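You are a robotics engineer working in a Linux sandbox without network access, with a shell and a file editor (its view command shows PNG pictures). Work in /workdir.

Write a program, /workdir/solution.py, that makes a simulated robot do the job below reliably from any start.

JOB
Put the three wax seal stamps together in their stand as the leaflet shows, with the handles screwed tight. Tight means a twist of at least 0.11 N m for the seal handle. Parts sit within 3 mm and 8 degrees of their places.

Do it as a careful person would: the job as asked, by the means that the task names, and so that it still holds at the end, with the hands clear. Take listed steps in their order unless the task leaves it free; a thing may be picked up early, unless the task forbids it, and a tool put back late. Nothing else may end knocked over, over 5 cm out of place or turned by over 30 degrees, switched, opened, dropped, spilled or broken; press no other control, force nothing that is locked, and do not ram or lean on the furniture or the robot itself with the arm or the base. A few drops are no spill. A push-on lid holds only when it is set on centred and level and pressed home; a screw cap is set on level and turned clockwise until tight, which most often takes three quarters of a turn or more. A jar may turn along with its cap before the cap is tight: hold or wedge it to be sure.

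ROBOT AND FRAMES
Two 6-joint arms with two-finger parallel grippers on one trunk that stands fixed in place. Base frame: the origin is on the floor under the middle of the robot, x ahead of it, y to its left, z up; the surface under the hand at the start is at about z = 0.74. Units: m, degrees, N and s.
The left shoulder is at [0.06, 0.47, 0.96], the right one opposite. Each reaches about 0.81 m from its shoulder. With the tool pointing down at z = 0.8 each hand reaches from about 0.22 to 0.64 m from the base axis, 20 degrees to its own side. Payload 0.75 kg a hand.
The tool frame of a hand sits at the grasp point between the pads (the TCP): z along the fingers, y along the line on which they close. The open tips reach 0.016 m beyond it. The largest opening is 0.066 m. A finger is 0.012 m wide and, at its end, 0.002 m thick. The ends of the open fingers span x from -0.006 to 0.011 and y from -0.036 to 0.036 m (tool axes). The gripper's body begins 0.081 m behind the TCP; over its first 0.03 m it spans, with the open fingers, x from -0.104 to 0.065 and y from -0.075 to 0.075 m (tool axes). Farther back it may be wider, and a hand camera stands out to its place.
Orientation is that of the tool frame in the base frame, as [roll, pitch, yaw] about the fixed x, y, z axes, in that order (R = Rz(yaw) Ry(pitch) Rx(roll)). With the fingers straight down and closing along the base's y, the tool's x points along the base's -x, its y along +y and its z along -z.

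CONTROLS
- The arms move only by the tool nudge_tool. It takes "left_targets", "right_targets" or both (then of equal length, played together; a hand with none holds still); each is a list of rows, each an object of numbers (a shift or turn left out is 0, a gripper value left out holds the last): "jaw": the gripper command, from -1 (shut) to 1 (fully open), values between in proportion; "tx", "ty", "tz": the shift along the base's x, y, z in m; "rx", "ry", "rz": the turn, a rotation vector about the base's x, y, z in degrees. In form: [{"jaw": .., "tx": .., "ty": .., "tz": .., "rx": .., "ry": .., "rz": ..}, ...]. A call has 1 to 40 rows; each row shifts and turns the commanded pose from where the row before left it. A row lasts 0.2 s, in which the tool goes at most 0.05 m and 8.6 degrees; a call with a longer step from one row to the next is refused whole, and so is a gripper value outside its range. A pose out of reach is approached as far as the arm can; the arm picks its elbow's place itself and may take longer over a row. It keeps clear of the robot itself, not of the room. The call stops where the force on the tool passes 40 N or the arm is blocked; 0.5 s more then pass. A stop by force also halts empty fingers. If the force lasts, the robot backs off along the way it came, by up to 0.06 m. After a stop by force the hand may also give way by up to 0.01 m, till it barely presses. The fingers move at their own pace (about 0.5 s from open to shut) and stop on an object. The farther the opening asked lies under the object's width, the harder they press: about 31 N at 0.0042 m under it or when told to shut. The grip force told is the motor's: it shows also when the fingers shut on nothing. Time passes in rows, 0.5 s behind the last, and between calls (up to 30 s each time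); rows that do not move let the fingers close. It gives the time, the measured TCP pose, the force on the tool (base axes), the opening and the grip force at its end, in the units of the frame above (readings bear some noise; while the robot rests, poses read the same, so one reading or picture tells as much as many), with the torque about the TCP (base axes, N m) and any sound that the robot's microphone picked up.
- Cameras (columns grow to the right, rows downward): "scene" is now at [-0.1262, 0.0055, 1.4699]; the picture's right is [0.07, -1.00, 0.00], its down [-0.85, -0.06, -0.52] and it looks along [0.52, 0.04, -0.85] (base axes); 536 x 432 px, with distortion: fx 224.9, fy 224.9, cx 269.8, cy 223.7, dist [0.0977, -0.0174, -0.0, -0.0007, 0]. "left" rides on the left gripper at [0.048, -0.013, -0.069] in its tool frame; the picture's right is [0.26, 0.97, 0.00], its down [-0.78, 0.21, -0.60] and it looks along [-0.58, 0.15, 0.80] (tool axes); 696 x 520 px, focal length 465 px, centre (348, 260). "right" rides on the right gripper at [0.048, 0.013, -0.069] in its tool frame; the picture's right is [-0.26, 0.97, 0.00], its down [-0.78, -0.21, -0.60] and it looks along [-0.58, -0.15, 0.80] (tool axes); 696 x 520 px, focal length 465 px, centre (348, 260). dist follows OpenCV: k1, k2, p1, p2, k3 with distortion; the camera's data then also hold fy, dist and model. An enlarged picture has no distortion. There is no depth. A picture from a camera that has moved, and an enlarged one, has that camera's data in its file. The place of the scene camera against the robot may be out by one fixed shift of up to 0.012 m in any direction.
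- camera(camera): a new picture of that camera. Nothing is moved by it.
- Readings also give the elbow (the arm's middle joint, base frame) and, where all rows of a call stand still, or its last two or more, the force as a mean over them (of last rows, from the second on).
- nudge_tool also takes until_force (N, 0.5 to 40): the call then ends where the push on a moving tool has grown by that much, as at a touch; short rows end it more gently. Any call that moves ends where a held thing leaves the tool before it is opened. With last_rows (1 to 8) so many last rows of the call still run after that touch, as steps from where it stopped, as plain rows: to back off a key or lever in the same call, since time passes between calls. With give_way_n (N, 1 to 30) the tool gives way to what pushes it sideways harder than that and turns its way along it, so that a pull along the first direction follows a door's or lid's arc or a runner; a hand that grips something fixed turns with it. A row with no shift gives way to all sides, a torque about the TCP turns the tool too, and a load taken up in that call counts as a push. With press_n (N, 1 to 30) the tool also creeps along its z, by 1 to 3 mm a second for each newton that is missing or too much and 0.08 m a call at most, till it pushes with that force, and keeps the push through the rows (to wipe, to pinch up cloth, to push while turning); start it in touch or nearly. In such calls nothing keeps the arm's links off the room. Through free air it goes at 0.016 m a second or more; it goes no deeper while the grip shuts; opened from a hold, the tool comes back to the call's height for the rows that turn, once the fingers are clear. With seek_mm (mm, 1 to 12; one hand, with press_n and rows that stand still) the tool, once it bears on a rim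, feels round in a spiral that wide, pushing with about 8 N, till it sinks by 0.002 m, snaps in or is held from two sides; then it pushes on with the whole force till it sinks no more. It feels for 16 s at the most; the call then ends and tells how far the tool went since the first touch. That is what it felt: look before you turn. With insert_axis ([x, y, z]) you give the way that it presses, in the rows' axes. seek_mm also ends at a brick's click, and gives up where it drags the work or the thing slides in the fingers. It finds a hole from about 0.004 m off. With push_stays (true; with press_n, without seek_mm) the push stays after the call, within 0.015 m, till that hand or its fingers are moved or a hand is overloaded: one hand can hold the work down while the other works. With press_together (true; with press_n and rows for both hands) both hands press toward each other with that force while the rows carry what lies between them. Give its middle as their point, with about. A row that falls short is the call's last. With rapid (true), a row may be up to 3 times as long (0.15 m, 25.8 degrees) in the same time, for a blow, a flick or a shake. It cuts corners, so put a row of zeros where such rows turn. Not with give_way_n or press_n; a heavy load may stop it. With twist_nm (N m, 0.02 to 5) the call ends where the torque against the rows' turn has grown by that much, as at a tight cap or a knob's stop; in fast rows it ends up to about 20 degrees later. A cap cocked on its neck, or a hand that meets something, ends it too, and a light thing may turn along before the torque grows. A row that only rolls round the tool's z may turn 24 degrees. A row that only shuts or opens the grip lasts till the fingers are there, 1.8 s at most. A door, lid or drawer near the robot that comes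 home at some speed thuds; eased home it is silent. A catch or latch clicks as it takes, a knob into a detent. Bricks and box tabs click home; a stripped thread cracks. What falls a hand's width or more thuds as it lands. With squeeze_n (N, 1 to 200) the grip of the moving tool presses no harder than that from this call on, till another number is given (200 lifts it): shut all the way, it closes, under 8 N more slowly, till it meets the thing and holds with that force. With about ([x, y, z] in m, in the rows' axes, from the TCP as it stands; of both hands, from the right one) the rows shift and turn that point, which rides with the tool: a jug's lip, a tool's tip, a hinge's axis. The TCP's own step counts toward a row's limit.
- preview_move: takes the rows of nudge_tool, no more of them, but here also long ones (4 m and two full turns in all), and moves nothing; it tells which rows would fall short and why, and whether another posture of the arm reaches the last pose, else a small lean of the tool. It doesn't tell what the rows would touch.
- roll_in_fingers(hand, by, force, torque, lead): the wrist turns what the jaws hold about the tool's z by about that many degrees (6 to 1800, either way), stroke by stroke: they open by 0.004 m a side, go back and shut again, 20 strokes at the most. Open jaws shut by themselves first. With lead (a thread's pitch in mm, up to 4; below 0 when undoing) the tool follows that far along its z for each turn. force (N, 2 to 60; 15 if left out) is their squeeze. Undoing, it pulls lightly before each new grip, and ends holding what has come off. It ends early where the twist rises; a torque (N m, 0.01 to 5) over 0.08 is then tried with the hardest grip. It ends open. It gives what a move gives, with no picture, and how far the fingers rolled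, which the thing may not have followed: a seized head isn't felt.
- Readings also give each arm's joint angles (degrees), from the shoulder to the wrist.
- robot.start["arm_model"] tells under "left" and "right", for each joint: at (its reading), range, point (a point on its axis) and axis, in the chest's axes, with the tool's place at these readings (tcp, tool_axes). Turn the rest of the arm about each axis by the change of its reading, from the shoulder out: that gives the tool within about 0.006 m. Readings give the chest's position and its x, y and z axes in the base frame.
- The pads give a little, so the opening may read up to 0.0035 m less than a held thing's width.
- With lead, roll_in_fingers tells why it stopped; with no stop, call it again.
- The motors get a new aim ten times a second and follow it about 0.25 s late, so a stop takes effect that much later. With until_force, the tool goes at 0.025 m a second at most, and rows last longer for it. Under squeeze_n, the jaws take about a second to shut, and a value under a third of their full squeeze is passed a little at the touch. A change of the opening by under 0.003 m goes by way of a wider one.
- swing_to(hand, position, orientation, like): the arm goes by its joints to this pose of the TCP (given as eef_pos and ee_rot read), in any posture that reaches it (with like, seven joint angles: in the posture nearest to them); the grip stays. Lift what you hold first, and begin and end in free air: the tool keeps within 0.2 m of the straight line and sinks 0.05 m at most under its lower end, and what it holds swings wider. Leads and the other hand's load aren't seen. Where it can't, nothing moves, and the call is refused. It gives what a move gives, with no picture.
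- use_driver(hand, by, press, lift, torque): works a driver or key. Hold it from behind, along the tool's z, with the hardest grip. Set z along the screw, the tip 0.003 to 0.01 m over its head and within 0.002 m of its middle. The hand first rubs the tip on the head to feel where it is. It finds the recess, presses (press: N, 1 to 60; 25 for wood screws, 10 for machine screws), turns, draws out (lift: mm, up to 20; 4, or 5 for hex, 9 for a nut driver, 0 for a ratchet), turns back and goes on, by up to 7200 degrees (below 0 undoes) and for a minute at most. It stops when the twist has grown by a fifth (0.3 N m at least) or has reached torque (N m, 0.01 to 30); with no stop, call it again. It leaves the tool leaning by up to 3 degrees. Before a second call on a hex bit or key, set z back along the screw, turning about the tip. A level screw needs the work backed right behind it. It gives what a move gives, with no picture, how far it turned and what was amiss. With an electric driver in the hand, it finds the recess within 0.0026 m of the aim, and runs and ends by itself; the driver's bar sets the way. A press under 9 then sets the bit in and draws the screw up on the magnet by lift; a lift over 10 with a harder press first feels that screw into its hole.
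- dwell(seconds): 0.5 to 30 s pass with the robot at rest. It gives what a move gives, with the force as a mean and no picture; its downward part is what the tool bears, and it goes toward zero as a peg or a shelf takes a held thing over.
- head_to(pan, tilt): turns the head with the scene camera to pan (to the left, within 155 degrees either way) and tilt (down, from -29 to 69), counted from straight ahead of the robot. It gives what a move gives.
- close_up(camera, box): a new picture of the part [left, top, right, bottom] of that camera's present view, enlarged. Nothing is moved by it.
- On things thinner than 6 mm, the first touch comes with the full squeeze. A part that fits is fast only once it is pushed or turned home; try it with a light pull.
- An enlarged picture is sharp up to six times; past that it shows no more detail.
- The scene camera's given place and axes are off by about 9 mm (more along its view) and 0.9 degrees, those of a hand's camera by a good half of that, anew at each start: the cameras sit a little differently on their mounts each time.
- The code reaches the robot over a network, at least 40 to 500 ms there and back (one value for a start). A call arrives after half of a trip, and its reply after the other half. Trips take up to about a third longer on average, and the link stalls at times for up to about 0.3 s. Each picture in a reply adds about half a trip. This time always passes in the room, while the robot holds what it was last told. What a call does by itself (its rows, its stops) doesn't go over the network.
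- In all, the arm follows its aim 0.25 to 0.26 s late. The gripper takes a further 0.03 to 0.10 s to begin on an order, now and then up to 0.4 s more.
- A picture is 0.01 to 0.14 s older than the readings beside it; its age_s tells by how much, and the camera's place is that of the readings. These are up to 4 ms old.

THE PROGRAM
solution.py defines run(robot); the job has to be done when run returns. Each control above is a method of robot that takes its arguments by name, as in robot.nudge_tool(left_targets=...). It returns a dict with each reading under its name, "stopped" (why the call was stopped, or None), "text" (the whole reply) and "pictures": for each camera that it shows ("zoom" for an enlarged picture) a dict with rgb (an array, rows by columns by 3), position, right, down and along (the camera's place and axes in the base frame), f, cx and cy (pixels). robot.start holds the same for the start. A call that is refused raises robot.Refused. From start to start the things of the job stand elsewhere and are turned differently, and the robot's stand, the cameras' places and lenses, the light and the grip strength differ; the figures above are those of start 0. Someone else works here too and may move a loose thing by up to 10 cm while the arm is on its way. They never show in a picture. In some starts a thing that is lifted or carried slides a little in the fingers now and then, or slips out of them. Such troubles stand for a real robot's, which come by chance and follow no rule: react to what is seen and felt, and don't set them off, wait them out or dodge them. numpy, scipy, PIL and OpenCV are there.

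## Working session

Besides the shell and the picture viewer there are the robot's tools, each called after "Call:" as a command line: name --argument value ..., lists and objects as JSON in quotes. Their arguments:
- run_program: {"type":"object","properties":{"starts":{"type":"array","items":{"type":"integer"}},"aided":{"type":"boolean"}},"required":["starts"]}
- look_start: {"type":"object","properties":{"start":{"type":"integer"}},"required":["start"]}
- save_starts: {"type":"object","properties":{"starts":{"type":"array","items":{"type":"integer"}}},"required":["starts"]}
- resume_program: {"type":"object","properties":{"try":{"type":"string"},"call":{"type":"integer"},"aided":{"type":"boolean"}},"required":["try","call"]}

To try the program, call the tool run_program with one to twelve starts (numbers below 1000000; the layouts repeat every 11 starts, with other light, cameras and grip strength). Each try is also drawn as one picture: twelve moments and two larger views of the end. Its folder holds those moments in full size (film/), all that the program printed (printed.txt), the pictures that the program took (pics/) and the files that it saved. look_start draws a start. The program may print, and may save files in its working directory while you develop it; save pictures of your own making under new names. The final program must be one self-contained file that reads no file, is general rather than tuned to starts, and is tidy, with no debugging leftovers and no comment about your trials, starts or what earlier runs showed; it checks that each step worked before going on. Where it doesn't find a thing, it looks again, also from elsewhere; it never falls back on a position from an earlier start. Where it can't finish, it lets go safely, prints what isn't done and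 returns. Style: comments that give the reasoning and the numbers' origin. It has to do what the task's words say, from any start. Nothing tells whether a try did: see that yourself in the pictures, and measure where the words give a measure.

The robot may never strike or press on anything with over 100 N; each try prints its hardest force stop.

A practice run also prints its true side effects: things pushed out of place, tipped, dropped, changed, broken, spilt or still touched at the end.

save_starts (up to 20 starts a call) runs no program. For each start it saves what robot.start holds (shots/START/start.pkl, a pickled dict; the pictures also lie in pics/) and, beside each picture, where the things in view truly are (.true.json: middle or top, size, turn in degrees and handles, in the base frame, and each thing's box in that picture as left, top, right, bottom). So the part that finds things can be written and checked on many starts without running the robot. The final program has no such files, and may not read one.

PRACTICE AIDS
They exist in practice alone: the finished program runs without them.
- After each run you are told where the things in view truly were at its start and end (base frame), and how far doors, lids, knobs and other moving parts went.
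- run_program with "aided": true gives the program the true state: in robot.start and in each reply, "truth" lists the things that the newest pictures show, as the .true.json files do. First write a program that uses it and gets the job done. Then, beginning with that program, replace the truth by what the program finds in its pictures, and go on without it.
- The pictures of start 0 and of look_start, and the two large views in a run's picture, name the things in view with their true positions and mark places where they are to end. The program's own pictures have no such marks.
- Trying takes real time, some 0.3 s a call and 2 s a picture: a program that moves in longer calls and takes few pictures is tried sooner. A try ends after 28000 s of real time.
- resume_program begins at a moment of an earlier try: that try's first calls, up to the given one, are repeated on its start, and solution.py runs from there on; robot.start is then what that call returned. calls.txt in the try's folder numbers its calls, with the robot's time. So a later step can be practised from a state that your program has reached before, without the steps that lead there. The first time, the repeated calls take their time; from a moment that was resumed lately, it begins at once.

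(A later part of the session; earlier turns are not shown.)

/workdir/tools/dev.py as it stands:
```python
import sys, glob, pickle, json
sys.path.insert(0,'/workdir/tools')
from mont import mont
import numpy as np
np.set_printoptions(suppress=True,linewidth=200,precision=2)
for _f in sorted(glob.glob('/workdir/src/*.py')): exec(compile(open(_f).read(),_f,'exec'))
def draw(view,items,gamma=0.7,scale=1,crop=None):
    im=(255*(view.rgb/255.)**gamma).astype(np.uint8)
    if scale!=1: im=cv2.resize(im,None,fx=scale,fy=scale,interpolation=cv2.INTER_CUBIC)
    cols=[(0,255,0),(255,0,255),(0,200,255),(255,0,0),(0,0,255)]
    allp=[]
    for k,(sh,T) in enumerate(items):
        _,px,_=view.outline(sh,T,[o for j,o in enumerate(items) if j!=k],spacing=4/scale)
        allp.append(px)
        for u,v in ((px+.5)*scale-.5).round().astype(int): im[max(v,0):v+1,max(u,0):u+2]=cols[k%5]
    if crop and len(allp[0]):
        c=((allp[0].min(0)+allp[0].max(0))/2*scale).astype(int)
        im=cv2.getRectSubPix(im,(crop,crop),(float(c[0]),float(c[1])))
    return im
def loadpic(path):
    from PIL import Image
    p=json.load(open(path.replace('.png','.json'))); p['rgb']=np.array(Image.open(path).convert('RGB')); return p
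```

```bash
cd /workdir && cat src/c_things.py src/d_belief.py src/e_arm.py
```

```text
# ---------------------------------------------------------------- the things of the job
# Sizes are in mm, measured in enlarged pictures. Each thing's frame stands in the middle of its
# underside, z up its axis. The stand's x points away from its label, that is, away from the robot.

TABLE = 0.74
BOARD_TOP, STAND_TOP, POCKET_FLOOR = 9 * MM, 22 * MM, 16 * MM
BOSS, STUD = 21 * MM, 42 * MM   # heights on a die: where the collar comes to rest, and the stud's tip
COLLAR_LENGTH = 13 * MM


def hexagon(across_flats):
    return circle(across_flats / np.sqrt(3), 6) @ rz(np.pi / 2)[:2, :2].T


def grown(polygon, by):
    side = unit(np.roll(polygon, -1, 0) - polygon)
    after = np.c_[side[:, 1], -side[:, 0]]
    before = np.roll(after, 1, 0)
    return polygon + by * (after + before) / (1 + np.sum(after * before, 1))[:, None]


def slab(length, width, low, high, rounding=0, at=(0, 0)):
    """An obstacle: an upright prism with rounded corners, as its middle, half sizes and corner radius."""
    return np.array([*at, (low + high) / 2, length / 2, width / 2, (high - low) / 2, rounding]) * MM


def post(radius, low, high, at=(0, 0)):
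    return slab(2 * radius, 2 * radius, low, high, radius, at)


class Kind:
    """How a thing looks, what room it takes, how it can come to rest, and where it is gripped.

    `rests` pairs each way of lying on a level surface with the turn after which it looks the same.
    Parts are gripped on a round stretch, `grip` up their axis, where they are `width` thick, by fingers
    that lean up to `slant` against that axis. Let go with a tilt of `sway`, a part rights itself.
    """

    def __init__(self, name, shape, solids, rests=((np.eye(3), 0),), tint=None, period=0, grip=0, width=0, slant=180, sway=0):
        self.name, self.shape, self.solids, self.tint = name, shape, np.array(solids), tint
        self.period, self.grip, self.width = period * DEG, grip * MM, width * MM
        self.slant, self.sway = slant * DEG, sway * DEG
        self.middle = (shape.points.min(0) + shape.points.max(0)) / 2
        self.rests = [(self.resting(R), repeat) for R, repeat in rests]

    def resting(self, R):
        """Its pose when turned by R, with its middle over the origin and its lowest point at height 0."""
        return pose(R, np.r_[-(R @ self.middle)[:2], -(self.shape.points @ R[2]).min()])


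def die_kind(name, outline, period, base):
    shape = (Shape().block([ring(outline * MM, z * MM) for z in (0.2, 11.8)])
             .turned([(8, 11.8), (8, 20.9)]).turned([(4, 20.9), (4, 40.3), (3.1, 42)]))
    # It may stand, lean on an edge, or lie on a face (90 degrees) or on the stud's tip (about 106).
    ways = [(22, side) for side in range(0, period, min(45, period // 2))] + [(98, side) for side in range(0, period, 90)]
    rests = [(np.eye(3), period * DEG)] + [(ry(tilt * DEG) @ rz(side * DEG), 360 * DEG) for tilt, side in ways]
    kind = Kind(f"{name} die", shape, [base, post(8, 12, 21), post(4, 21, 42)], rests, "gold", period,
                grip=32, width=8, slant=95, sway=20)
    kind.outline = outline * MM
    return kind


def handle_kind(colour, tint):
    profile = [(8.75, 0), (8.75, 10.5), (7.3, 20), (13.75, 42), (13.75, 63), (13.2, 65), (8.4, 69.5), (4.6, 72)]
    shape = Shape().turned(profile[:3]).mark(ring(circle(4.3 * MM), 0), -UP).turned(profile[2:], creases=False)
    return Kind(f"{colour} handle", shape, [post(9, 0, 28), post(13.75, 28, 72)],
                [(np.eye(3), 0), (ry(86 * DEG), 360 * DEG)], tint, grip=50, width=27.5)


def collar_kind():
    hole = circle(4.5 * MM)
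    shape = Shape().turned([(9, 0), (9, 13)]).mark(ring(hole, COLLAR_LENGTH), UP).mark(ring(hole, 0), -UP)
    return Kind("collar", shape, [post(9, 0, 13)], [(np.eye(3), 0), (ry(90 * DEG), 180 * DEG)],
                grip=10.3, width=18, sway=24)


# The leaflet's three stamps, from left to right: the pocket's place along the stand, the die and the handle.
STAMPS = [(60 * MM, die_kind("square", rectangle(24, 24), 90, slab(24, 24, 0, 12)), handle_kind("red", "red")),
          (0.0, die_kind("hexagonal", hexagon(25.6), 60, post(14.8, 0, 12)), handle_kind("teal", "teal")),
          (-60 * MM, die_kind("oblong", rectangle(19, 34), 180, slab(19, 34, 0, 12)), handle_kind("yellow", "gold"))]


def stand_kind():
    # The rounded top edges show 0.9 mm below the top. A pocket is 0.6 mm wider all round than its
    # die, and has a lead-in of 1.6 mm.
    shape = Shape().block([ring(rectangle(64, 196) * MM, z * MM) for z in (0, 21.1)])
    for y, die, _ in STAMPS:
        wall = grown(die.outline, 0.6 * MM) + [0, y]
        shape.sink(ring(grown(wall, 1.6 * MM), 21.9 * MM), ring(wall, 20.3 * MM), ring(wall, POCKET_FLOOR))
    label = np.array([[-32.2, y, z] for y, z in ((40.1, 7.8), (-40.1, 7.8), (-40.1, 19), (40.1, 19))])
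    shape.mark(label * MM, np.array([-1, 0, 0]))
    corner_blocks = [slab(82, 34, 0, 8, at=(0, y)) for y in (90, -90)]
    return Kind("stand", shape, [slab(64, 196, 0, 22)] + corner_blocks)


def board_kind():
    pegs = [(35, 225), (5, 165), (-55, 165), (60, -165), (-20, -225), (-55, -165)]
    shape = Shape().block([ring(rectangle(200, 530) * MM, z) for z in (0, BOARD_TOP)])
    return Kind("board", shape, [slab(200, 530, 0, 9)] + [post(3.5, 9, 17, peg) for peg in pegs])


def leaflet_kind():
    shape = Shape().block([ring(rectangle(1, 420) * MM, z * MM) for z in (0, 306)])
    frame = np.array([(-0.6, y, z) for y, z in ((202, 8), (-202, 8), (-202, 280), (202, 280))])
    shape.mark(frame * MM, np.array([-1, 0, 0]))
    return Kind("leaflet", shape, [slab(4, 420, 0, 306)], [(ry(29.5 * DEG), 0)])


STAND, BOARD, LEAFLET, COLLAR = stand_kind(), board_kind(), leaflet_kind(), collar_kind()
BOARD_FROM_STAND = pose(p=(-25 * MM, 0, -BOARD_TOP))


# ---------------------------------------------------------------- the hand, in the tool frame

FINGERTIP = 16.8 * MM


def finger_shape(opening):
    """Both fingers, as far back as the hand's camera sees them."""
    shape = Shape()
    for side in (1, -1):
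        rings = []
        for z, (x0, x1), (y0, y1) in ((-25 * MM, (-16.6, 16.4), (4.06, 20.4)), (FINGERTIP, (-1.7, 8.3), (0, 1.6))):
            corners = np.array([(x1, y0), (x1, y1), (x0, y1), (x0, y0)]) * MM + [0, opening / 2]
            rings.append(ring((corners * [1, side])[::side], z))
        shape.block(rings)
    real = (shape.points[shape.edges[:, :2], 2] > 0).any(1)   # the cut at the back is no edge
    shape.edges, shape.crease, shape.owner, shape.mouth = (
        a[real] for a in (shape.edges, shape.crease, shape.owner, shape.mouth))
    return shape


def finger_mask(opening):
    """Both fingers at full length and a little too large, to keep their edges out of other things' fits."""
    sections = np.array([(-60, -30, 30, 4, 34), (-25, -18, 18, 3.3, 21.5), (17.6, -2.5, 9.1, -0.5, 2.4)]) * MM
    shape = Shape()
    for side in (1, -1):
        rings = [ring(((np.array([(x1, y0), (x1, y1), (x0, y1), (x0, y0)]) + [0, opening / 2]) * [1, side])[::side], z)
                 for z, x0, x1, y0, y1 in sections]
        shape.block(rings[:2]).block(rings[1:])
    return shape


# ---------------------------------------------------------------- what is known, and how well

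def covariance(shift, turn, axes=np.eye(3), about=np.zeros(3)):
    """Of a pose that may be off by so much along and round those axes, which meet at `about` from its origin."""
    A = np.zeros((6, 6))
    A[:3, :3] = axes * np.broadcast_to(shift, 3)
    A[3:, 3:] = axes * np.broadcast_to(turn, 3)
    A[:3, 3:] = np.cross(about, A[3:, 3:].T).T
    return A @ A.T


class Belief:
    """A Kalman filter over named vectors and poses: the robot's own errors and the things' places.

    Every sighting ties a camera to a thing, so the arms get calibrated while they work.
    """

    def __init__(self):
        self.value, self.rows, self.P = {}, {}, np.zeros((0, 0))

    def put(self, key, value, doubt):
        """Sets an unknown and its covariance, forgetting what was known of it."""
        if key not in self.rows:
            self.rows[key] = slice(len(self.P), len(self.P) + len(doubt))
            self.P = np.pad(self.P, (0, len(doubt)))
        self.value[key] = np.array(value, float)
        self.P[self.rows[key]] = self.P[:, self.rows[key]] = 0
        self.loosen(key, doubt)

    def loosen(self, key, doubt):
        self.P[self.rows[key], self.rows[key]] += doubt

    def fade(self, key, keep, doubt):
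        """Lets a passing error decay towards zero and be replaced by a new one."""
        self.value[key] = keep * self.value[key]
        self.P[self.rows[key]] *= keep
        self.P[:, self.rows[key]] *= keep
        self.loosen(key, (1 - keep ** 2) * doubt)

    @staticmethod
    def _moved(value, d):
        return nudged(value, d) if value.ndim == 2 else value + d

    def expect(self, relation):
        """For a function from the values to a pose: that pose, its Jacobian and its covariance."""
        asked = _Asked(self.value)
        T = relation(asked)
        J = np.zeros((6, len(self.P)))
        for key in asked.keys:
            rows = self.rows[key]
            for row, d in enumerate(1e-5 * np.eye(rows.stop - rows.start), rows.start):
                J[:, row] = change(relation({**self.value, key: self._moved(self.value[key], d)}), T) / 1e-5
        return T, J, J @ self.P @ J.T + covariance(0.03 * MM, 0.02 * DEG)

    def learn(self, relation, fit):
        """Takes in a fit that was made with the relation's expectation as its prior."""
        _, J, S = self.expect(relation)
        prior = np.linalg.inv(S)
        gain = self.P @ J.T @ prior
        for _ in range(2):   # twice, as the first errors are too large to be linear
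            step = gain @ change(fit.T, relation(self.value))
            self.value = {key: self._moved(value, step[self.rows[key]]) for key, value in self.value.items()}
        self.P -= gain @ (S - np.linalg.inv(prior + fit.information)) @ gain.T
        self.P = (self.P + self.P.T) / 2


class _Asked:
    """Notes which values a relation depends on."""

    def __init__(self, values):
        self.values, self.keys = values, set()

    def __getitem__(self, key):
        self.keys.add(key)
        return self.values[key]


# ---------------------------------------------------------------- the arms
# Link lengths and joint ranges are those of robot.start["arm_model"]. The joints are counted here as
# azimuth, shoulder, elbow, and the wrist's roll, pitch and roll.

UPPER_ARM, FOREARM, WRIST_TO_TCP = np.hypot(0.3, 0.06), 0.3, 0.1997
CRANK = np.arctan2(0.06, 0.3)
DOWN = np.diag([-1.0, 1.0, -1.0])
OPENING = 66 * MM


def forward(shoulder, q):
    q = np.moveaxis(q, -1, 0)
    azimuth, forearm = rz(q[0]), ry(q[1] + q[2])
    wrist = azimuth @ (UPPER_ARM * ry(q[1] + CRANK) + FOREARM * forearm)
    R = azimuth @ forearm @ rz(q[3]) @ ry(q[4]) @ rz(q[5])
    return pose(R, shoulder + wrist[..., 2] + WRIST_TO_TCP * R[..., 2])


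def inverse(shoulder, T):
    """Joint angles for a tool pose; for one out of reach, those of the stretched arm."""
    x, y, z = np.moveaxis(backed(T, WRIST_TO_TCP)[..., :3, 3] - shoulder, -1, 0)
    d = np.sqrt(x ** 2 + y ** 2 + z ** 2).clip(0.05, UPPER_ARM + FOREARM - 1e-6)
    azimuth, polar = np.arctan2(y, x), np.arctan2(np.hypot(x, y), z)
    upper = polar - np.arccos((UPPER_ARM ** 2 + d ** 2 - FOREARM ** 2) / (2 * UPPER_ARM * d))
    fore = polar + np.arccos((FOREARM ** 2 + d ** 2 - UPPER_ARM ** 2) / (2 * FOREARM * d))
    M = np.moveaxis(ry(-fore) @ rz(-azimuth) @ T[..., :3, :3], (-2, -1), (0, 1))
    return np.stack([azimuth, upper - CRANK, fore - upper + CRANK, np.arctan2(M[1, 2], M[0, 2]),
                     np.arccos(M[2, 2].clip(-1, 1)), np.arctan2(M[2, 1], -M[2, 0])], -1)


def leaning(azimuth, lean):
    """Tool axes with the fingers closing level and pointing down and, by `lean`, towards that azimuth."""
    return rz(azimuth) @ ry(-lean) @ DOWN


def line(A, B, step, turn):
    """Poses from A (left out) to B, at most `step` and `turn` apart."""
    d = change(B, A)
    n = int(max(norm(d[:3]) / step, norm(d[3:]) / turn)) + 1
    return [nudged(A, d * k / n) for k in range(1, n + 1)]


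class Halted(Exception):
    """A move was cut short: by force, or because the held thing left the fingers."""


class Link:
    """The robot's controls, and its newest readings."""

    def __init__(self, robot):
        self.robot, self.reading = robot, robot.start

    def call(self, name, **arguments):
        reply = getattr(self.robot, name)(**arguments)
        if "left_eef_pos" in reply:
            self.reading = reply
        return reply


class Arm:
    """Moves the true tool, which lies off the read one, against the joints' friction."""

    # A joint is a spring (N m per radian, from the force readings) with dry friction: it moves only
    # once its aim leads it by the angles of `leads`, and rests wherever the lead lies between them.
    STIFFNESS = np.array([1.6, 2.2, 2.8, 0.7, 0.8, 0.4]) / DEG
    OFFSET = np.diag(np.array([1.0, 1.5, 1.5, 2.5, 2.5, 2.0]) * DEG) ** 2       # between motor and link
    WANDER = np.diag(np.array([0.04, 0.05, 0.08, 0.15, 0.15, 0.15]) * DEG) ** 2  # its part that goes with posture
    # Within the joints' own ranges, but the elbow stays bent by 23 degrees: straighter than that, its
    # friction reads as the 40 N that stop a move. The wrist stays bent too, or its rolls would race.
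    RANGE = np.array([[-170, -98, CRANK / DEG + 23, -150, 12, -165], [170, 69.5, 165, 150, 120, 165]]) * DEG

    def __init__(self, link, belief, name):
        self.link, self.belief, self.name = link, belief, name
        self.sign = 1 if name == "left" else -1
        self.shoulder = (np.round(link.reading["chest position"], 3)
                         + link.robot.start["arm_model"][name]["point"][1])
        self.aim, self.synced, self.parked, self.load = None, False, False, None
        self.extra_lead = np.zeros((2, 6))
        self.last_seen = self.q
        belief.put((name, "offset"), np.zeros(6), self.OFFSET)
        belief.put((name, "wander"), np.zeros(6), self.WANDER)

    def reading(self, what):
        return self.link.reading[f"{self.name}_{what}"]

    @property
    def q(self):
        R = Rotation.from_euler("xyz", self.reading("ee_rot"), degrees=True).as_matrix()
        return inverse(self.shoulder, pose(R, self.reading("eef_pos")))

    @property
    def width(self):
        return self.reading("gripper_width")

    def error(self, values=None):
        values = values or self.belief.value
        return values[self.name, "offset"] + values[self.name, "wander"]

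    def pose(self, values=None):
        """Where the tool truly is, as far as is known."""
        return forward(self.shoulder, self.q + self.error(values))

    def jacobian(self, q):
        T = forward(self.shoulder, q)
        return np.array([change(forward(self.shoulder, q + d), T) for d in 1e-5 * np.eye(6)]).T / 1e-5

    def leads(self, q):
        """How far the aim has to lead each joint that is to move backwards, and forwards."""
        out = UPPER_ARM * np.sin(q[1] + CRANK) + FOREARM * np.sin(q[1] + q[2]) - 0.5   # loads the shoulder
        return self.extra_lead + DEG * np.array([[-0.18, -2.8 - 5.4 * out, -0.87, -0.2, -0.3, -0.22],
                                                 [0.18, -0.33 - 1.5 * out, 0.08, 0.2, 0.18, 0.22]])

    def swing(self, T):
        """Goes to a read pose through free air. Rows are steps from the aim, and only this sets it outright."""
        angles = Rotation.from_matrix(T[:3, :3]).as_euler("xyz", degrees=True).round(1)
        place = T[:3, 3].round(4)
        self.link.call("swing_to", hand=self.name, position=place.tolist(), orientation=angles.tolist())
        self.aim = pose(Rotation.from_euler("xyz", angles, degrees=True).as_matrix(), place)
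        self.synced = True

    def go(self, *legs):
        """Follows true joint angles through free air, and learns from how far the joints fell short."""
        move = Move(self)
        for leg in legs:
            move.through(leg).wait(1)
        move.wait(1).run()
        short = move.q - self.q
        for joint in np.flatnonzero((np.abs(move.last_run) > 1 * DEG) & (np.abs(short) < 0.8 * DEG)):
            self.extra_lead[int(move.last_run[joint] > 0), joint] += 0.15 * short[joint]

    def straight(self, A, B, step):
        return inverse(self.shoulder, np.array(line(A, B, step, 6 * DEG)))

    def between(self, a, b):
        """A way by the joints, which keeps the wrist bent if it is bent at both ends."""
        d = change(forward(self.shoulder, b), forward(self.shoulder, a))
        n = int(max(norm(d[:3]) / 0.035, norm(d[3:]) / (7 * DEG), np.abs(b - a).max() / (9 * DEG))) + 1
        return np.linspace(a, b, n + 1)[1:]

    def raised(self, T, by):
        """T lifted, and drawn in where that would stretch an arm that is nearly straight."""
        wrist = backed(T, WRIST_TO_TCP)[..., :3, 3] - self.shoulder
        before, after = (np.linalg.norm(v, axis=-1, keepdims=True) for v in (wrist, wrist + UP * by))
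        return shifted(T, (wrist + UP * by) * np.minimum(1, before.clip(0.56) / after) - wrist)

    def strain(self, tools):
        """A cost that grows from 0 as a tool pose brings a joint near the end of its range; infinite beyond."""
        q = inverse(self.shoulder, tools) - self.error()
        left = np.minimum(q - self.RANGE[0], self.RANGE[1] - q)
        nearness = (1 - left / (np.array([10, 4, 17, 130, 18, 145]) * DEG)).clip(0)
        return np.where(left > 0, [1, 1, 4, 1, 1.5, 1.2] * nearness ** 2, np.inf).sum(-1)

    def trim(self, point, goal, within):
        """Brings a point of the tool over a goal. The azimuth and the wrist's pitch do it, since they
        have the least friction; the tool tilts by a third of a degree for each millimetre."""
        for _ in range(4):
            tool = self.pose()
            miss = (goal - apply(tool, point))[:2]
            if norm(miss) < within:
                break
            J = self.jacobian(self.q)
            J = (J[:3] + np.cross(J[3:].T, tool[:3, :3] @ point).T)[:2]
            step = np.zeros(6)
            step[[0, 4]] = np.linalg.solve(J[:, [0, 4]], miss)
            step[np.linalg.norm(J, axis=0) * np.abs(step) < within / 2] = 0
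            Move(self).through([self.q + self.error() + step.clip(-2 * DEG, 2 * DEG)]).wait(1).run()
        return norm((goal - apply(self.pose(), point))[:2])


class Move:
    """Collects one arm's rows, with the aim leading each joint by what its friction takes."""

    def __init__(self, arm):
        self.arm, self.rows = arm, []
        self.q, self.push, self.last_run = arm.q, np.zeros(6), np.zeros(6)
        back, ahead = arm.leads(self.q)
        # 0 where the joint is about to move backwards, 1 where forwards.
        self.taut = np.clip((inverse(arm.shoulder, arm.aim) - self.q - back) / (ahead - back), 0, 1)

    def _aim(self, taut):
        arm = self.arm
        back, ahead = arm.leads(self.q)
        goal = forward(arm.shoulder, self.q + back + taut * (ahead - back) + self.push)
        for T in line(arm.aim, goal, 0.049, 8.55 * DEG):
            d = change(T, arm.aim)
            d = np.r_[d[:3].round(4), (d[3:] / DEG).round(2)]   # as the robot rounds them
            arm.aim = nudged(arm.aim, np.r_[d[:3], d[3:] * DEG])
            self.rows.append(dict(zip(("tx", "ty", "tz", "rx", "ry", "rz"), d.tolist())))

    def _push(self, down):
        return -down * self.arm.jacobian(self.q)[2] / Arm.STIFFNESS if down else np.zeros(6)

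    def through(self, route, down=0.0):
        """Goes through true joint angles, a row for each, pressing down with `down` newtons meanwhile."""
        for k, goal in enumerate(route):
            step = goal - self.arm.error() - self.q
            self.last_run = np.where(step * self.last_run < 0, step, self.last_run + step)
            taut = np.clip(self.taut + step / (0.1 * DEG), 0, 1)
            if k == 0 and abs(taut - self.taut)[1:3].max() > 0.3:
                # Shoulder and elbow first take up their slack, or the other joints would run ahead.
                self._aim(0.15 * self.taut + 0.85 * taut)
            self.q, self.taut = self.q + step, taut
            self.push = self._push(down)
            self._aim(taut)
        return self

    def press(self, down, rows=1):
        """Changes the downward push where the tool stands."""
        first, last = self.push, self._push(down)
        for k in range(1, rows + 1):
            self.push = first + (last - first) * k / rows
            self._aim(self.taut)
        return self

    def open(self, width):
        self.rows.append({"jaw": round(float(np.clip(2 * width / OPENING - 1, -1, 1)), 3)})
        return self

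    def shut(self):
        return self.open(0)

    def wait(self, rows):
        self.rows += [{}] * rows
        return self

    def run(self, **options):
        arm = self.arm
        for first in range(0, len(self.rows), 40):
            reply = arm.link.call("nudge_tool", **{f"{arm.name}_targets": self.rows[first:first + 40]}, **options)
            if reply["stopped"]:
                arm.aim, arm.synced = forward(arm.shoulder, arm.q), False
                raise Halted(reply["stopped"])
```

```bash
cd /workdir && cat src/f_world.py src/g_find.py; cat tools/mock.py
```

```text
# ---------------------------------------------------------------- things and sightings

class Thing:
    """Something whose pose is believed relative to its base: the table, another thing, or an arm."""

    def __init__(self, belief, kind):
        self.belief, self.kind, self.shape = belief, kind, kind.shape
        self.base, self.found, self.failed_grips = None, False, []

    def __str__(self):
        return self.kind.name

    def put(self, base, T, doubt):
        self.base, self.found = base, True
        self.belief.put(self, T, doubt)

    @property
    def loose(self):
        return self.found and self.base is None

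    @property
    def local(self):
        return self.belief.value[self]

    def pose(self, values=None):
        values = values or self.belief.value
        if self.base is None:
            return shifted(values[self], UP * values["table"])
        return self.base.pose(values) @ values[self]


class Shot:
    """A picture, with its camera's pose as a function of what is believed."""

    def __init__(self, view, camera, arm=None):
        self.view, self.camera, self.arm = view, camera, arm


class World:
    """The robot's cameras and what they have shown."""

    def __init__(self, robot):
        self.link, self.belief = Link(robot), Belief()
        self.stand, self.board, self.leaflet = (Thing(self.belief, kind) for kind in (STAND, BOARD, LEAFLET))
        self.dies = [Thing(self.belief, die) for _, die, _ in STAMPS]
        self.collars = [Thing(self.belief, COLLAR) for _ in STAMPS]
        self.handles = [Thing(self.belief, handle) for _, _, handle in STAMPS]
        self.parts = self.dies + self.collars + self.handles
        self.arms = [Arm(self.link, self.belief, name) for name in ("left", "right")]
        self.belief.put("table", [TABLE], np.array([[(3 * MM) ** 2]]))
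        self.belief.put("scene", np.eye(4), covariance(8 * MM, 0.7 * DEG))
        for arm in self.arms:
            told = View(robot.start["pictures"][arm.name]).told
            arm.told_mount = inv(forward(arm.shoulder, arm.q)) @ told
            self.belief.put((arm.name, "mount"), arm.told_mount, covariance(5 * MM, 0.4 * DEG))

    @property
    def things(self):
        """All whose place is known."""
        return [thing for thing in [self.stand, self.board, self.leaflet] + self.parts if thing.found]

    @property
    def table(self):
        return float(self.belief.value["table"][0])

    def picture(self, camera, zoom=1):
        if zoom == 1:
            return View(self.link.call("camera", camera=camera)["pictures"][camera])
        middle = np.array(self.link.robot.start["pictures"][camera]["rgb"].shape[1::-1]) / 2
        box = np.r_[middle * (1 - 1 / zoom), middle * (1 + 1 / zoom)].astype(int).tolist()
        return View(self.link.call("close_up", camera=camera, box=box)["pictures"]["zoom"])

    def overlook(self, points):
        """The scene camera's sharpest view of all these points, from as many enlargements as that takes."""
        whole = self.link.call("camera", camera="scene")["pictures"]["scene"]
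        axes = np.array([whole["right"], whole["down"], whole["along"]])
        lens = np.array([[whole["f"], 0, whole["cx"]], [0, whole.get("fy", whole["f"]), whole["cy"]], [0, 0, 1]])
        pixels = cv2.projectPoints((points - whole["position"]) @ axes.T, np.zeros(3), np.zeros(3), lens,
                                   np.array(whole.get("dist", [0] * 5), float))[0][:, 0]
        size = np.array(whole["rgb"].shape[1::-1])
        tile = np.ceil(size / 6)
        low, high = pixels.min(0).clip(0, size), pixels.max(0).clip(0, size)
        counts = np.ceil((high - low) / (tile - 4)).astype(int).clip(1)
        pictures = []
        for k in np.ndindex(*counts):
            corner = ((low + high - tile) / 2 + (k - (counts - 1) / 2) * (tile - 4)).clip(0, size - tile)
            box = np.r_[corner, corner + tile].astype(int).tolist()
            pictures.append(self.link.call("close_up", camera="scene", box=box)["pictures"]["zoom"])
        view = View(stitched(pictures))
        return Shot(view, lambda values: view.told @ values["scene"])

    def find_mount(self, arm):
        """Finds where the hand's camera truly sits, from its view of the fingers at two openings."""
        sights = []
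        for width in (50 * MM, 14 * MM):
            Move(arm).open(width).run()
            sights.append((self.picture(arm.name), finger_shape(arm.width)))

        def relation(values):
            return inv(values[arm.name, "mount"])

        T, _, S = self.belief.expect(relation)
        view, shape = sights[0]
        found = max((view.slide(shape, shifted(T, UP * depth * MM), 90, blur=6) for depth in range(-12, 13, 4)),
                    key=lambda found: found[0])[1]
        fit = fit_pose(sights, pose(T[:3, :3], found[:3, 3]), np.linalg.inv(S), (16, 12, 8, 6, 4, 3, 2, 1.5, 1.5),
                       expected=T)
        if fit.support > 0.4:
            self.belief.learn(relation, fit)
        return fit.support > 0.4

    def shoot(self, arm, zoom=1):
        """A picture from a hand's camera."""
        view = self.picture(arm.name, zoom)
        q = inverse(arm.shoulder, view.told @ inv(arm.told_mount))
        # The arm's error is taken to change once its joints have gone some 20 degrees, or 5 at the shoulder.
        gone = norm((q - arm.last_seen) / np.array([10, 10, 20, 40, 20, 40]) / DEG)
        self.belief.fade((arm.name, "wander"), np.exp(-0.03 - gone), arm.WANDER)
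        arm.last_seen = q
        return Shot(view, lambda v: forward(arm.shoulder, q + arm.error(v)) @ v[arm.name, "mount"], arm)

    def relation(self, shot, thing):
        if shot.arm is not None and thing.base is shot.arm:
            return lambda values: inv(values[shot.arm.name, "mount"]) @ values[thing]
        return lambda values: inv(shot.camera(values)) @ thing.pose(values)

    def in_front(self, shot, thing):
        """The shapes that may hide some of the thing, with their poses in the camera's frame."""
        values, view = self.belief.value, shot.view
        pixels = view.project(apply(self.relation(shot, thing)(values), thing.shape.points))
        low, high = pixels.min(0), pixels.max(0)
        others = []
        for other in self.things:
            if other is not thing and other is not self.leaflet:
                T = self.relation(shot, other)(values)
                points = apply(T, other.shape.points)
                pixels = view.project(points)
                if points[:, 2].max() > 0 and (pixels.max(0) > low).all() and (pixels.min(0) < high).all():
                    others.append((other.shape, T))
        return others + self.fingers(shot)

    def fingers(self, shot):
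        back = inv(shot.camera(self.belief.value))
        return [(finger_mask(arm.width), back @ arm.pose()) for arm in self.arms if arm is shot.arm or not arm.parked]

    def fit(self, shot, thing, tries=16):
        """Fits the thing to the shot, searching as widely as its place is in doubt. Nothing is learned yet."""
        T, _, S = self.belief.expect(self.relation(shot, thing))
        view, others, prior = shot.view, self.in_front(shot, thing), np.linalg.inv(S)
        points = view.outline(thing.shape, T, others, spacing=8)[0]
        if len(points) < 6:
            return Fit(T, np.zeros((6, 6)), 0.0, 0)
        middle = points.mean(0)
        H = view.jacobian(np.array([middle, middle]), np.eye(2), T[:3, 3])
        doubt = np.sqrt(np.linalg.eigvalsh(H @ S @ H.T)[-1])   # in pixels
        starts = [T]
        if doubt > 2 and tries:
            # Poses are drawn that differ in all but their place in the picture, which the slide finds.
            gain = S @ H.T @ np.linalg.inv(H @ S @ H.T + 0.01 * np.eye(2))
            draws = np.random.default_rng(0).standard_normal((tries, 6)) @ np.linalg.cholesky(S).T
            found = []
            for d in np.vstack([np.zeros(6), draws]):
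                d = d - gain @ H @ d
                score, slid = view.slide(thing.shape, nudged(T, d), 3.5 * doubt + 3, others, blur=3)
                on_thing = apply(inv(T), middle)
                shift = view.project(apply(slid, on_thing)) - view.project(middle)
                found.append((score, nudged(T, d + gain @ shift), slid, on_thing))
            for _, start, slid, on_thing in sorted(found, key=lambda f: -f[0])[:3]:
                here = apply(start, on_thing)
                starts.append(shifted(start, unit(apply(slid, on_thing)) * norm(here) - here))
        fits = [fit_pose([(view, thing.shape)], start, prior, others=others, expected=T) for start in starts]
        for fit in fits:
            fit.surprise = float(change(fit.T, T) @ prior @ change(fit.T, T))
        return max(fits, key=lambda fit: fit.support - 0.002 * fit.surprise)

    def see(self, shot, thing, least=0.3, tries=16):
        """Learns from the shot where the thing is. False if it isn't where it may be, None if that is out of sight."""
        fit = self.fit(shot, thing, tries)
        if fit.support < least or fit.count < 20:
            return False if fit.count >= 50 and fit.support < least / 2 else None
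        self.belief.learn(self.relation(shot, thing), fit)
        return True


# ---------------------------------------------------------------- finding things whose place is unknown

WORK_AREA = np.array([[0.22, -0.42], [0.78, 0.48]])   # the table, as far as the hands can work on it


def beyond(thing, point):
    """How far a point lies outside the stand or the board, seen from above; below 0 inside."""
    return float((np.abs(apply(inv(thing.pose()), point)[:2]) - thing.kind.solids[0, 3:5]).max())


def peaks(image, radius, least, most):
    """Pixels of the highest local maxima."""
    v, u = np.nonzero((image >= cv2.dilate(image, np.ones((2 * radius + 1,) * 2))) & (image > least))
    found = []
    for k in np.argsort(-image[v, u]):
        if len(found) < most and all(np.hypot(u[k] - a, v[k] - b) > radius for a, b in found):
            found.append((u[k], v[k]))
    return np.array(found, float)


class Sighting:
    """A way to explain a patch of a picture: a kind of thing in a pose, standing level or not."""

    def __init__(self, kind, T, level, score):
        self.kind, self.T, self.level, self.score = kind, T, level, score
        self.middle = apply(T, kind.middle)


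class Search:
    """Goes through one shot for things, trying each in every way that it may rest."""

    def __init__(self, world, shot):
        self.world, self.shot, self.view = world, shot, shot.view
        self.tints = {name: self.view.tint(name) for name in ("red", "teal", "gold")}
        self.grey = np.percentile(self.view.tone[::4, ::4, 2], 25)
        self.take_stock()

    def take_stock(self):
        """Notes where the camera is, and what the known things account for in the picture."""
        world, view = self.world, self.view
        self.camera, self.table = self.shot.camera(world.belief.value), world.table
        self.back = inv(self.camera)
        self.known = {thing: (thing.shape, self.back @ thing.pose()) for thing in world.things}
        for fingers in world.fingers(self.shot):
            view.free[view.silhouette(*fingers)] = 0
        self.explained = np.zeros_like(view.free)
        for shape, T in self.known.values():
            for u, v in view.outline(shape, T, spacing=1.5)[1].round().astype(int).tolist():
                cv2.circle(self.explained, (u, v), 2, 1, -1)

    def on_level(self, pixel, z):
        ray = np.concatenate([(pixel - self.view.centre) / self.view.f, np.ones_like(pixel[..., :1])], -1)
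        ray = ray @ self.camera[:3, :3].T
        return self.camera[:3, 3] + ray * (z - self.camera[2, 3]) / np.minimum(ray[..., 2:], -1e-3)

    def rested(self, kind, rest, pixel):
        """The resting pose moved to where its middle shows at that pixel, on whatever surface is there."""
        height = apply(rest, kind.middle)[2]
        level = self.table + (BOARD_TOP if kind is STAND else 0)
        if kind.width:
            for thing, top in ((self.world.board, BOARD_TOP), (self.world.stand, BOARD_TOP + STAND_TOP)):
                # On top its middle can't overhang, and below it can't reach into the edge.
                on, below = (beyond(thing, self.on_level(pixel, z + height)) for z in (self.table + top, level))
                if on < 0 or on < 9 * MM - below:
                    level = self.table + top
        return shifted(rest, np.r_[self.on_level(pixel, level + height)[:2], level])

    def doubt(self, kind, T, level, shift):
        tilt = 0.3 * DEG if level else 8 * DEG
        sure = level and not (kind.width and abs(beyond(self.world.board, T[:3, 3])) < 12 * MM)
        return covariance([shift, shift, 0.3 * MM if sure else 4 * MM], [tilt, tilt, 15 * DEG], about=T[:3, :3] @ kind.middle)

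    def fitted(self, kind, T, level):
        view, turn = self.view, np.kron(np.eye(2), self.back[:3, :3])
        others = [known for thing, known in self.known.items() if thing is not self.world.leaflet
                  and (not thing.kind.width or norm(thing.pose()[:3, 3] - T[:3, 3]) < 0.15)]
        prior = np.linalg.inv(turn @ self.doubt(kind, T, level, 20 * MM) @ turn.T)
        T = fit_pose([(view, kind.shape)], self.back @ T, prior, (4, 3, 2, 1.5, 1.2), others).T
        # Only edges that nothing else explains speak for it; the rest of its outline counts as chance.
        whole = view.outline(kind.shape, T, clip=not kind.width)[1]
        _, pixels, normals = view.outline(kind.shape, T, others)
        own = self.explained[tuple(pixels.round().astype(int).T[::-1])] == 0
        if own.sum() < 10:
            return Sighting(kind, self.camera @ T, level, 0.0)

        def share(points):   # lines that fall together, as on a rim seen edge on, count once
            return 1 / np.exp(-np.sum((points[:, None] - whole) ** 2, 2) / 6).sum(1).clip(1)

        strength = view.match(pixels[own], normals[own], 1.2)[1]
        score = 0.2 + (strength - 0.2) @ share(pixels[own]) / share(whole).sum()
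        if kind.width:
            inside, edge, around = (view.silhouette(kind.shape, T, grow) for grow in (0, 2, 5))
            if kind.tint:   # it has to fill its colour's patch
                score *= self.tints[kind.tint][inside].mean() * (1 - self.tints[kind.tint][around & ~edge].mean())
            else:           # steel mirrors wood on its sides, but its top is grey; wood lies 0.25 above that
                score *= np.clip((self.grey + 0.28 - np.percentile(view.tone[inside, 2], 20)) / 0.14, 0.3, 1)
                score *= 1 - sum(tint[inside].mean() for tint in self.tints.values())
        return Sighting(kind, self.camera @ T, level, score * (1 if level else 0.85))

    def slid(self, kind, rest, pixel, reach):
        score, T = self.view.slide(kind.shape, self.back @ self.rested(kind, rest, pixel), reach)
        return score, rest, self.view.project(apply(T, kind.middle))

    def sightings(self, kind, pixel, reach, yaws=None):
        """The best few poses of such a thing within `reach` pixels of that one."""
        found = []
        for number, (rest, repeat) in enumerate(kind.rests):
            slid = [self.slid(kind, pose(rz(yaw)) @ rest, pixel, reach)
                    for yaw in (np.arange(0, max(repeat - DEG, DEG), 15 * DEG) if yaws is None else yaws)]
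            for score, turned, at in sorted(slid, key=lambda s: -s[0])[:2]:
                if score > 0.3:
                    at = self.slid(kind, turned, at, reach / 2)[2]   # again, as it is seen from there
                    found.append(self.fitted(kind, self.rested(kind, turned, at), number == 0))
        return found

    def accept(self, thing, sighting):
        T = sighting.T
        if sighting.level:   # the fit has given a little where nothing can
            rest = pose(rz(heading(T[:3, 0]))) @ thing.kind.rests[0][0]
            T = self.rested(thing.kind, rest, self.view.project(apply(self.back, sighting.middle)))
        elif thing.kind is COLLAR and T[:3, 2] @ (T[:3, 3] - self.world.board.pose()[:3, 3]) < 0:
            # Its ends look alike. If it has tipped off the board, its top is the one that points away.
            T = T @ pose(ry(np.pi), UP * COLLAR_LENGTH)
        thing.put(None, shifted(T, -UP * self.table), self.doubt(thing.kind, T, sighting.level, 0.05))
        thing.found = bool(self.world.see(self.shot, thing, least=0.2, tries=0))
        self.take_stock()
        return thing.found

    def large(self, thing, xs):
        """Looks for the stand or the leaflet, which face the robot."""
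        height = apply(thing.kind.rests[0][0], thing.kind.middle)[2]
        sightings = []
        for x, y in itertools.product(xs, (-0.15, 0, 0.15)):
            pixel = self.view.project(apply(self.back, (x, y, self.table + height)))
            sightings += self.sightings(thing.kind, pixel, 120, np.arange(-24, 25, 2) * DEG)
        best = max(sightings, key=lambda s: s.score, default=None)
        if best and best.score > 0.35:
            self.accept(thing, best)

    def open_ground(self):
        """The pixels where a lost part may show: over the work area, and not on a known part or the leaflet."""
        pixels = np.dstack(np.meshgrid(np.arange(self.view.width), np.arange(self.view.height))).astype(np.float32)
        places = self.on_level(pixels, self.table + 0.02)[..., :2]
        ground = ((places > WORK_AREA[0]) & (places < WORK_AREA[1])).all(2) & (self.view.free > 0)
        for thing, known in self.known.items():
            if thing.kind.width or thing is self.world.leaflet:
                ground &= ~self.view.silhouette(*known)
        return ground

    def parts(self):
        """Looks for the parts whose place is unknown; the coloured ones first, as they may hide a collar."""
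        distance = norm(self.on_level(self.view.centre, self.table) - self.camera[:3, 3])
        radius = int(np.clip(9 * MM * self.view.f / distance, 8, 40))   # a collar's, in pixels
        for tint in ("red", "teal", "gold", None):
            lost = [part for part in self.world.parts if not part.found and part.kind.tint == tint]
            if not lost:
                continue
            if tint:
                seeds = peaks(cv2.GaussianBlur(self.tints[tint], (0, 0), radius) * self.open_ground(), 2 * radius, 0.3, 8)
            else:
                seeds = peaks(self.view.roundness(radius) * self.open_ground(), radius, 0.02, 40)
            sightings = [sighting for kind in dict.fromkeys(part.kind for part in lost) for seed in seeds
                         for sighting in self.sightings(kind, seed, (2.5 if tint else 1.6) * radius)]
            while sightings:
                best = sightings.pop(int(np.argmax([sighting.score for sighting in sightings])))
                part = next((part for part in lost if part.kind is best.kind and not part.found), None)
                if part and best.score > 0.2 and self.accept(part, best):
                    gaps = [norm(sighting.middle - best.middle) for sighting in sightings]
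                    sightings = [s if gap > 45 * MM else self.fitted(s.kind, s.T, s.level)
                                 for s, gap in zip(sightings, gaps) if gap > 16 * MM]
import sys,time,traceback; sys.path.insert(0,'/workdir/tools')
import dev
from dev import *
VERB=int(__import__('os').environ.get('V',0))
class Mock:
    class Refused(Exception): pass
    def __init__(s,start,poses,seed=0,moves=0,slips=0):
        s.start=dict(start); s.T=dict(enumerate(poses)); s.rng=np.random.default_rng(seed); s.t=0; s.pics=0; s.log=[]; s.moves=moves; s.slips=slips; s.hits=set()
def setq(arm,q):
    T=forward(arm.shoulder,q); r=arm.link.reading
    r[arm.name+'_eef_pos']=T[:3,3]; r[arm.name+'_ee_rot']=Rotation.from_matrix(T[:3,:3]).as_euler('xyz',degrees=True)
def things(w): return [w.stand,w.board,w.leaflet]+w.parts
def tp(m,i):
    T=m.T[i]
    return T[0].pose()@T[1] if isinstance(T,tuple) else T
def note(m,*a):
    m.log.append(' '.join(map(str,a)))
def desc(arm,axes=None):
    T=arm.pose(); q=arm.q/DEG; az=heading(np.cross(T[:3,1],UP)*-1 if 0 else -np.cross(UP,T[:3,1]))
    lean=np.arctan2(T[:3,2]@[np.cos(az),np.sin(az),0],-T[2,2])
    return '%s az%.0f l%.0f b%.0f'%(arm.name[0],az/DEG,lean/DEG,q[2]-CRANK/DEG)
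_aim=Move._aim
def aim(self,taut):
    n=len(self.rows); _aim(self,taut)
    self.rows[-1]['q']=self.q.copy()
Move._aim=aim
def settle(m,w,kind,T):
    st=m.T[0]; c=apply(T,kind.middle)
    if lean_of(T)<(10 if 'handle' in kind.name else 40)*DEG: R=rot(np.cross(T[:3,2],UP))@T[:3,:3]
    elif lean_of(T)>75*DEG: R=T[:3,:3]
    else: R=rz(heading(T[:3,2]))@kind.rests[-1][0][:3,:3]
    l=apply(inv(st),T[:3,3])
    if abs(l[0])<.002 and min(abs(l[1]-y) for y in(-.06,0,.06))<.002:
        return pose(R,np.r_[T[:3,3][:2],st[2,3]+POCKET_FLOOR+(0 if kind.period else BOSS if kind is COLLAR else STUD-.003)])
    b=apply(inv(m.T[1]),c); z=.749 if abs(b[0])<.1 and abs(b[1])<.265 else .74
    return shifted(kind.resting(R),np.r_[c[:2],z])
def run_(self,**o):
    arm=self.arm; m=arm.link.robot; w=m.w; th=things(w); m.t+=.7
    for r in self.rows:
        m.t+=.2
        held=[i for i,T in m.T.items() if isinstance(T,tuple) and T[0] is arm]
        if 'q' in r:
            q=r['q']; assert np.isfinite(q).all()
            if q[2]-CRANK<20*DEG or q[4]<8*DEG or q[4]>125*DEG or abs(q[3])>170*DEG or abs(q[5])>172*DEG: m.hits.add('LIMIT %s'%(q/DEG).round(-1))
            setq(arm,q)
            room=Room.__new__(Room); room.table=.74
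            room.obstacles={'%s%d'%(th[i],i):(th[i].kind.solids,T) for i,T in m.T.items() if not isinstance(T,tuple)}
            room.add_hand([a for a in w.arms if a is not arm][0])
            b=hand_balls(arm,arm.width+(.004 if arm.width<.03 and arm.load is None else 0))
            for o_,sh in room.leeway(arm.pose()[None],b).items():
                if sh.min()<=0 and not(arm.width<.028 and not held and 'handle' in str(o_)): m.hits.add('HIT %s by %s at %s'%(o_,arm.name,arm.pose()[:3,3].round(2)))
            if held and m.slips and arm.pose()[2,3]>.83 and m.rng.random()<.01 and 'handle' not in str(th[held[0]]):
                i=held[0]; m.slips-=1; T=tp(m,i); T=pose(rz(m.rng.random()*6.3)@th[i].kind.rests[m.rng.choice([0,-1])][0][:3,:3],T[:3,3]+m.rng.normal(size=3)*.02)
                m.T[i]=settle(m,w,th[i].kind,T); note(m,'SLIP',th[i],m.T[i][:3,3].round(3),int(lean_of(m.T[i])/DEG)); arm.link.reading[arm.name+'_gripper_width']=0.; arm.synced=False
                raise Halted('left the tool')
        if 'jaw' in r:
            wd=(r['jaw']+1)/2*OPENING; m.t+=.6
            if wd==0:
                for i in range(3,12):
                    if not isinstance(m.T[i],tuple) and norm(apply(m.T[i],UP*th[i].kind.grip)-apply(arm.pose(),PAD))<.007:
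                        wd=th[i].kind.width-.001
                        if not any(s.part is th[i] for s in m.job.seats):
                            note(m,'pick',th[i],m.T[i][:2,3].round(2),'t%d'%(lean_of(m.T[i])/DEG),desc(arm)); m.T[i]=(arm,inv(arm.pose())@m.T[i])
            else:
                for i in held:
                    T=tp(m,i); m.T[i]=settle(m,w,th[i].kind,T); m.log[-1]+=' -> %s t%d %s'%(m.T[i][:2,3].round(2),lean_of(T)/DEG,desc(arm))
            arm.link.reading[arm.name+'_gripper_width']=wd
Move.run=run_
def swing(self,T): setq(self,inverse(self.shoulder,T)); self.aim=T; self.synced=True
Arm.swing=swing
Link.call=lambda s,n,**k:None
def shoot(self,arm=None,zoom=1): self.link.robot.pics+=1; return Shot(None,None,arm)
World.shoot=shoot; World.overlook=lambda s,p:shoot(s); World.find_mount=lambda s,a:True
def see(self,shot,thing,least=0,tries=0):
    m=self.link.robot; th=things(self); i=th.index(thing)
    if thing.kind.width and thing.loose and m.moves and shot.arm is not None and norm(shot.arm.pose()[:3,3]-m.T[i][:3,3])<.07 and m.rng.random()<.1:
        for _ in range(50):
            d=m.rng.uniform(.04,.1)*unit(np.r_[m.rng.normal(size=2),0]); T=shifted(m.T[i],d); p=T[:3,3]
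            if all(norm((p-m.T[j][:3,3])[:2])>.04 for j in range(3,12) if j!=i and not isinstance(m.T[j],tuple)) and beyond(self.stand,p)>.03 and abs(beyond(self.board,p))>.018 and min(norm((p-a.shoulder)[:2]) for a in self.arms)<.7 and p[0]>.25 and p[0]<self.leaflet.pose()[0,3]-.04:
                m.T[i]=settle(m,self,thing.kind,T); m.moves-=1; note(m,'MOVED',thing,p.round(2)); break
    T=tp(m,i)
    if norm((T-thing.pose())[:3,3])>.015: return False
    base=thing.base.pose() if thing.base is not None else pose(p=UP*self.table)
    if thing.kind.width and not thing.kind.period and thing.base is not None:   # spin can't be seen
        L=thing.pose(); T=pose(rot(np.cross(L[:3,2],T[:3,2]))@L[:3,:3],T[:3,3])
    self.belief.value[thing]=inv(base)@T; return True
World.see=see
class FS:
    def __init__(s,w,shot): s.w=w; s.shot=shot
    def take_stock(s): pass
    def large(s,t,xs): t.put(None,shifted(s.w.link.robot.T[things(s.w).index(t)],-UP*.74),np.eye(6)*1e-6)
    def parts(s):
        for t in s.w.parts:
            if not t.found:
                m=s.w.link.robot; i=things(s.w).index(t); T=m.T[i]
                if t.kind is COLLAR and lean_of(T)>.5 and T[:3,2]@(T[:3,3]-m.T[1][:3,3])<0: m.T[i]=T@pose(ry(np.pi),UP*COLLAR_LENGTH)
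                s.large(t,0)
dev.Search=FS
_screw=Job.screw
def screw(self,seat):
    _screw(self,seat); note(self.world.link.robot,'   screw',seat.part,len(seat.twists),'strokes',desc([a for a in self.arms if not a.parked][0]))
Job.screw=screw
def lower(self,arm,h,_l=Job.lower):
    _l(self,arm,h); setq(arm,inverse(arm.shoulder,shifted(arm.pose(),UP*.002))); return 0
Job.lower=lower
_nm=Job.next_move
def nm(self,seat):
    p=_nm(self,seat); note(self.world.link.robot,'[%.1f]'%p.choose(aside=not p.direct)); return p
Job.next_move=nm
_post=Job.take_post
def post_(self,*a):
    r=_post(self,*a)
    if not r: note(self.world.link.robot,'NOPOST')
    return r
Job.take_post=post_
def play(s,seed=0,moves=0,slips=0,edit=None):
    start,poses=pickle.load(open(f'/workdir/tools/lay{s}.pkl','rb'))
    if edit: poses=edit(poses)
    m=Mock(start,poses,seed,moves,slips); job=Job(m); m.w=job.world; m.job=job; t=time.time()
    dev.print=lambda *a:note(m,*a)
    try: job.begin(); job.assemble()
    except Exception: note(m,traceback.format_exc())
    undone=[x.kind.name for x in job.seats if not x.done]
    n=sum(l.startswith('pick') for l in m.log)
    print('L%d seed %d'%(s%11,seed),'UNDONE %s'%undone if undone else 'ok','picks',n,'sim %.0f pics %d cpu %.0f'%(m.t,m.pics,time.time()-t),sorted(m.hits)[:4],flush=True)
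    if VERB or undone: print('\n'.join('    '+l for l in m.log).replace(']\n    pick','] pick'))
if __name__=='__main__':
    for s in map(int,sys.argv[1:]): play(s)
```

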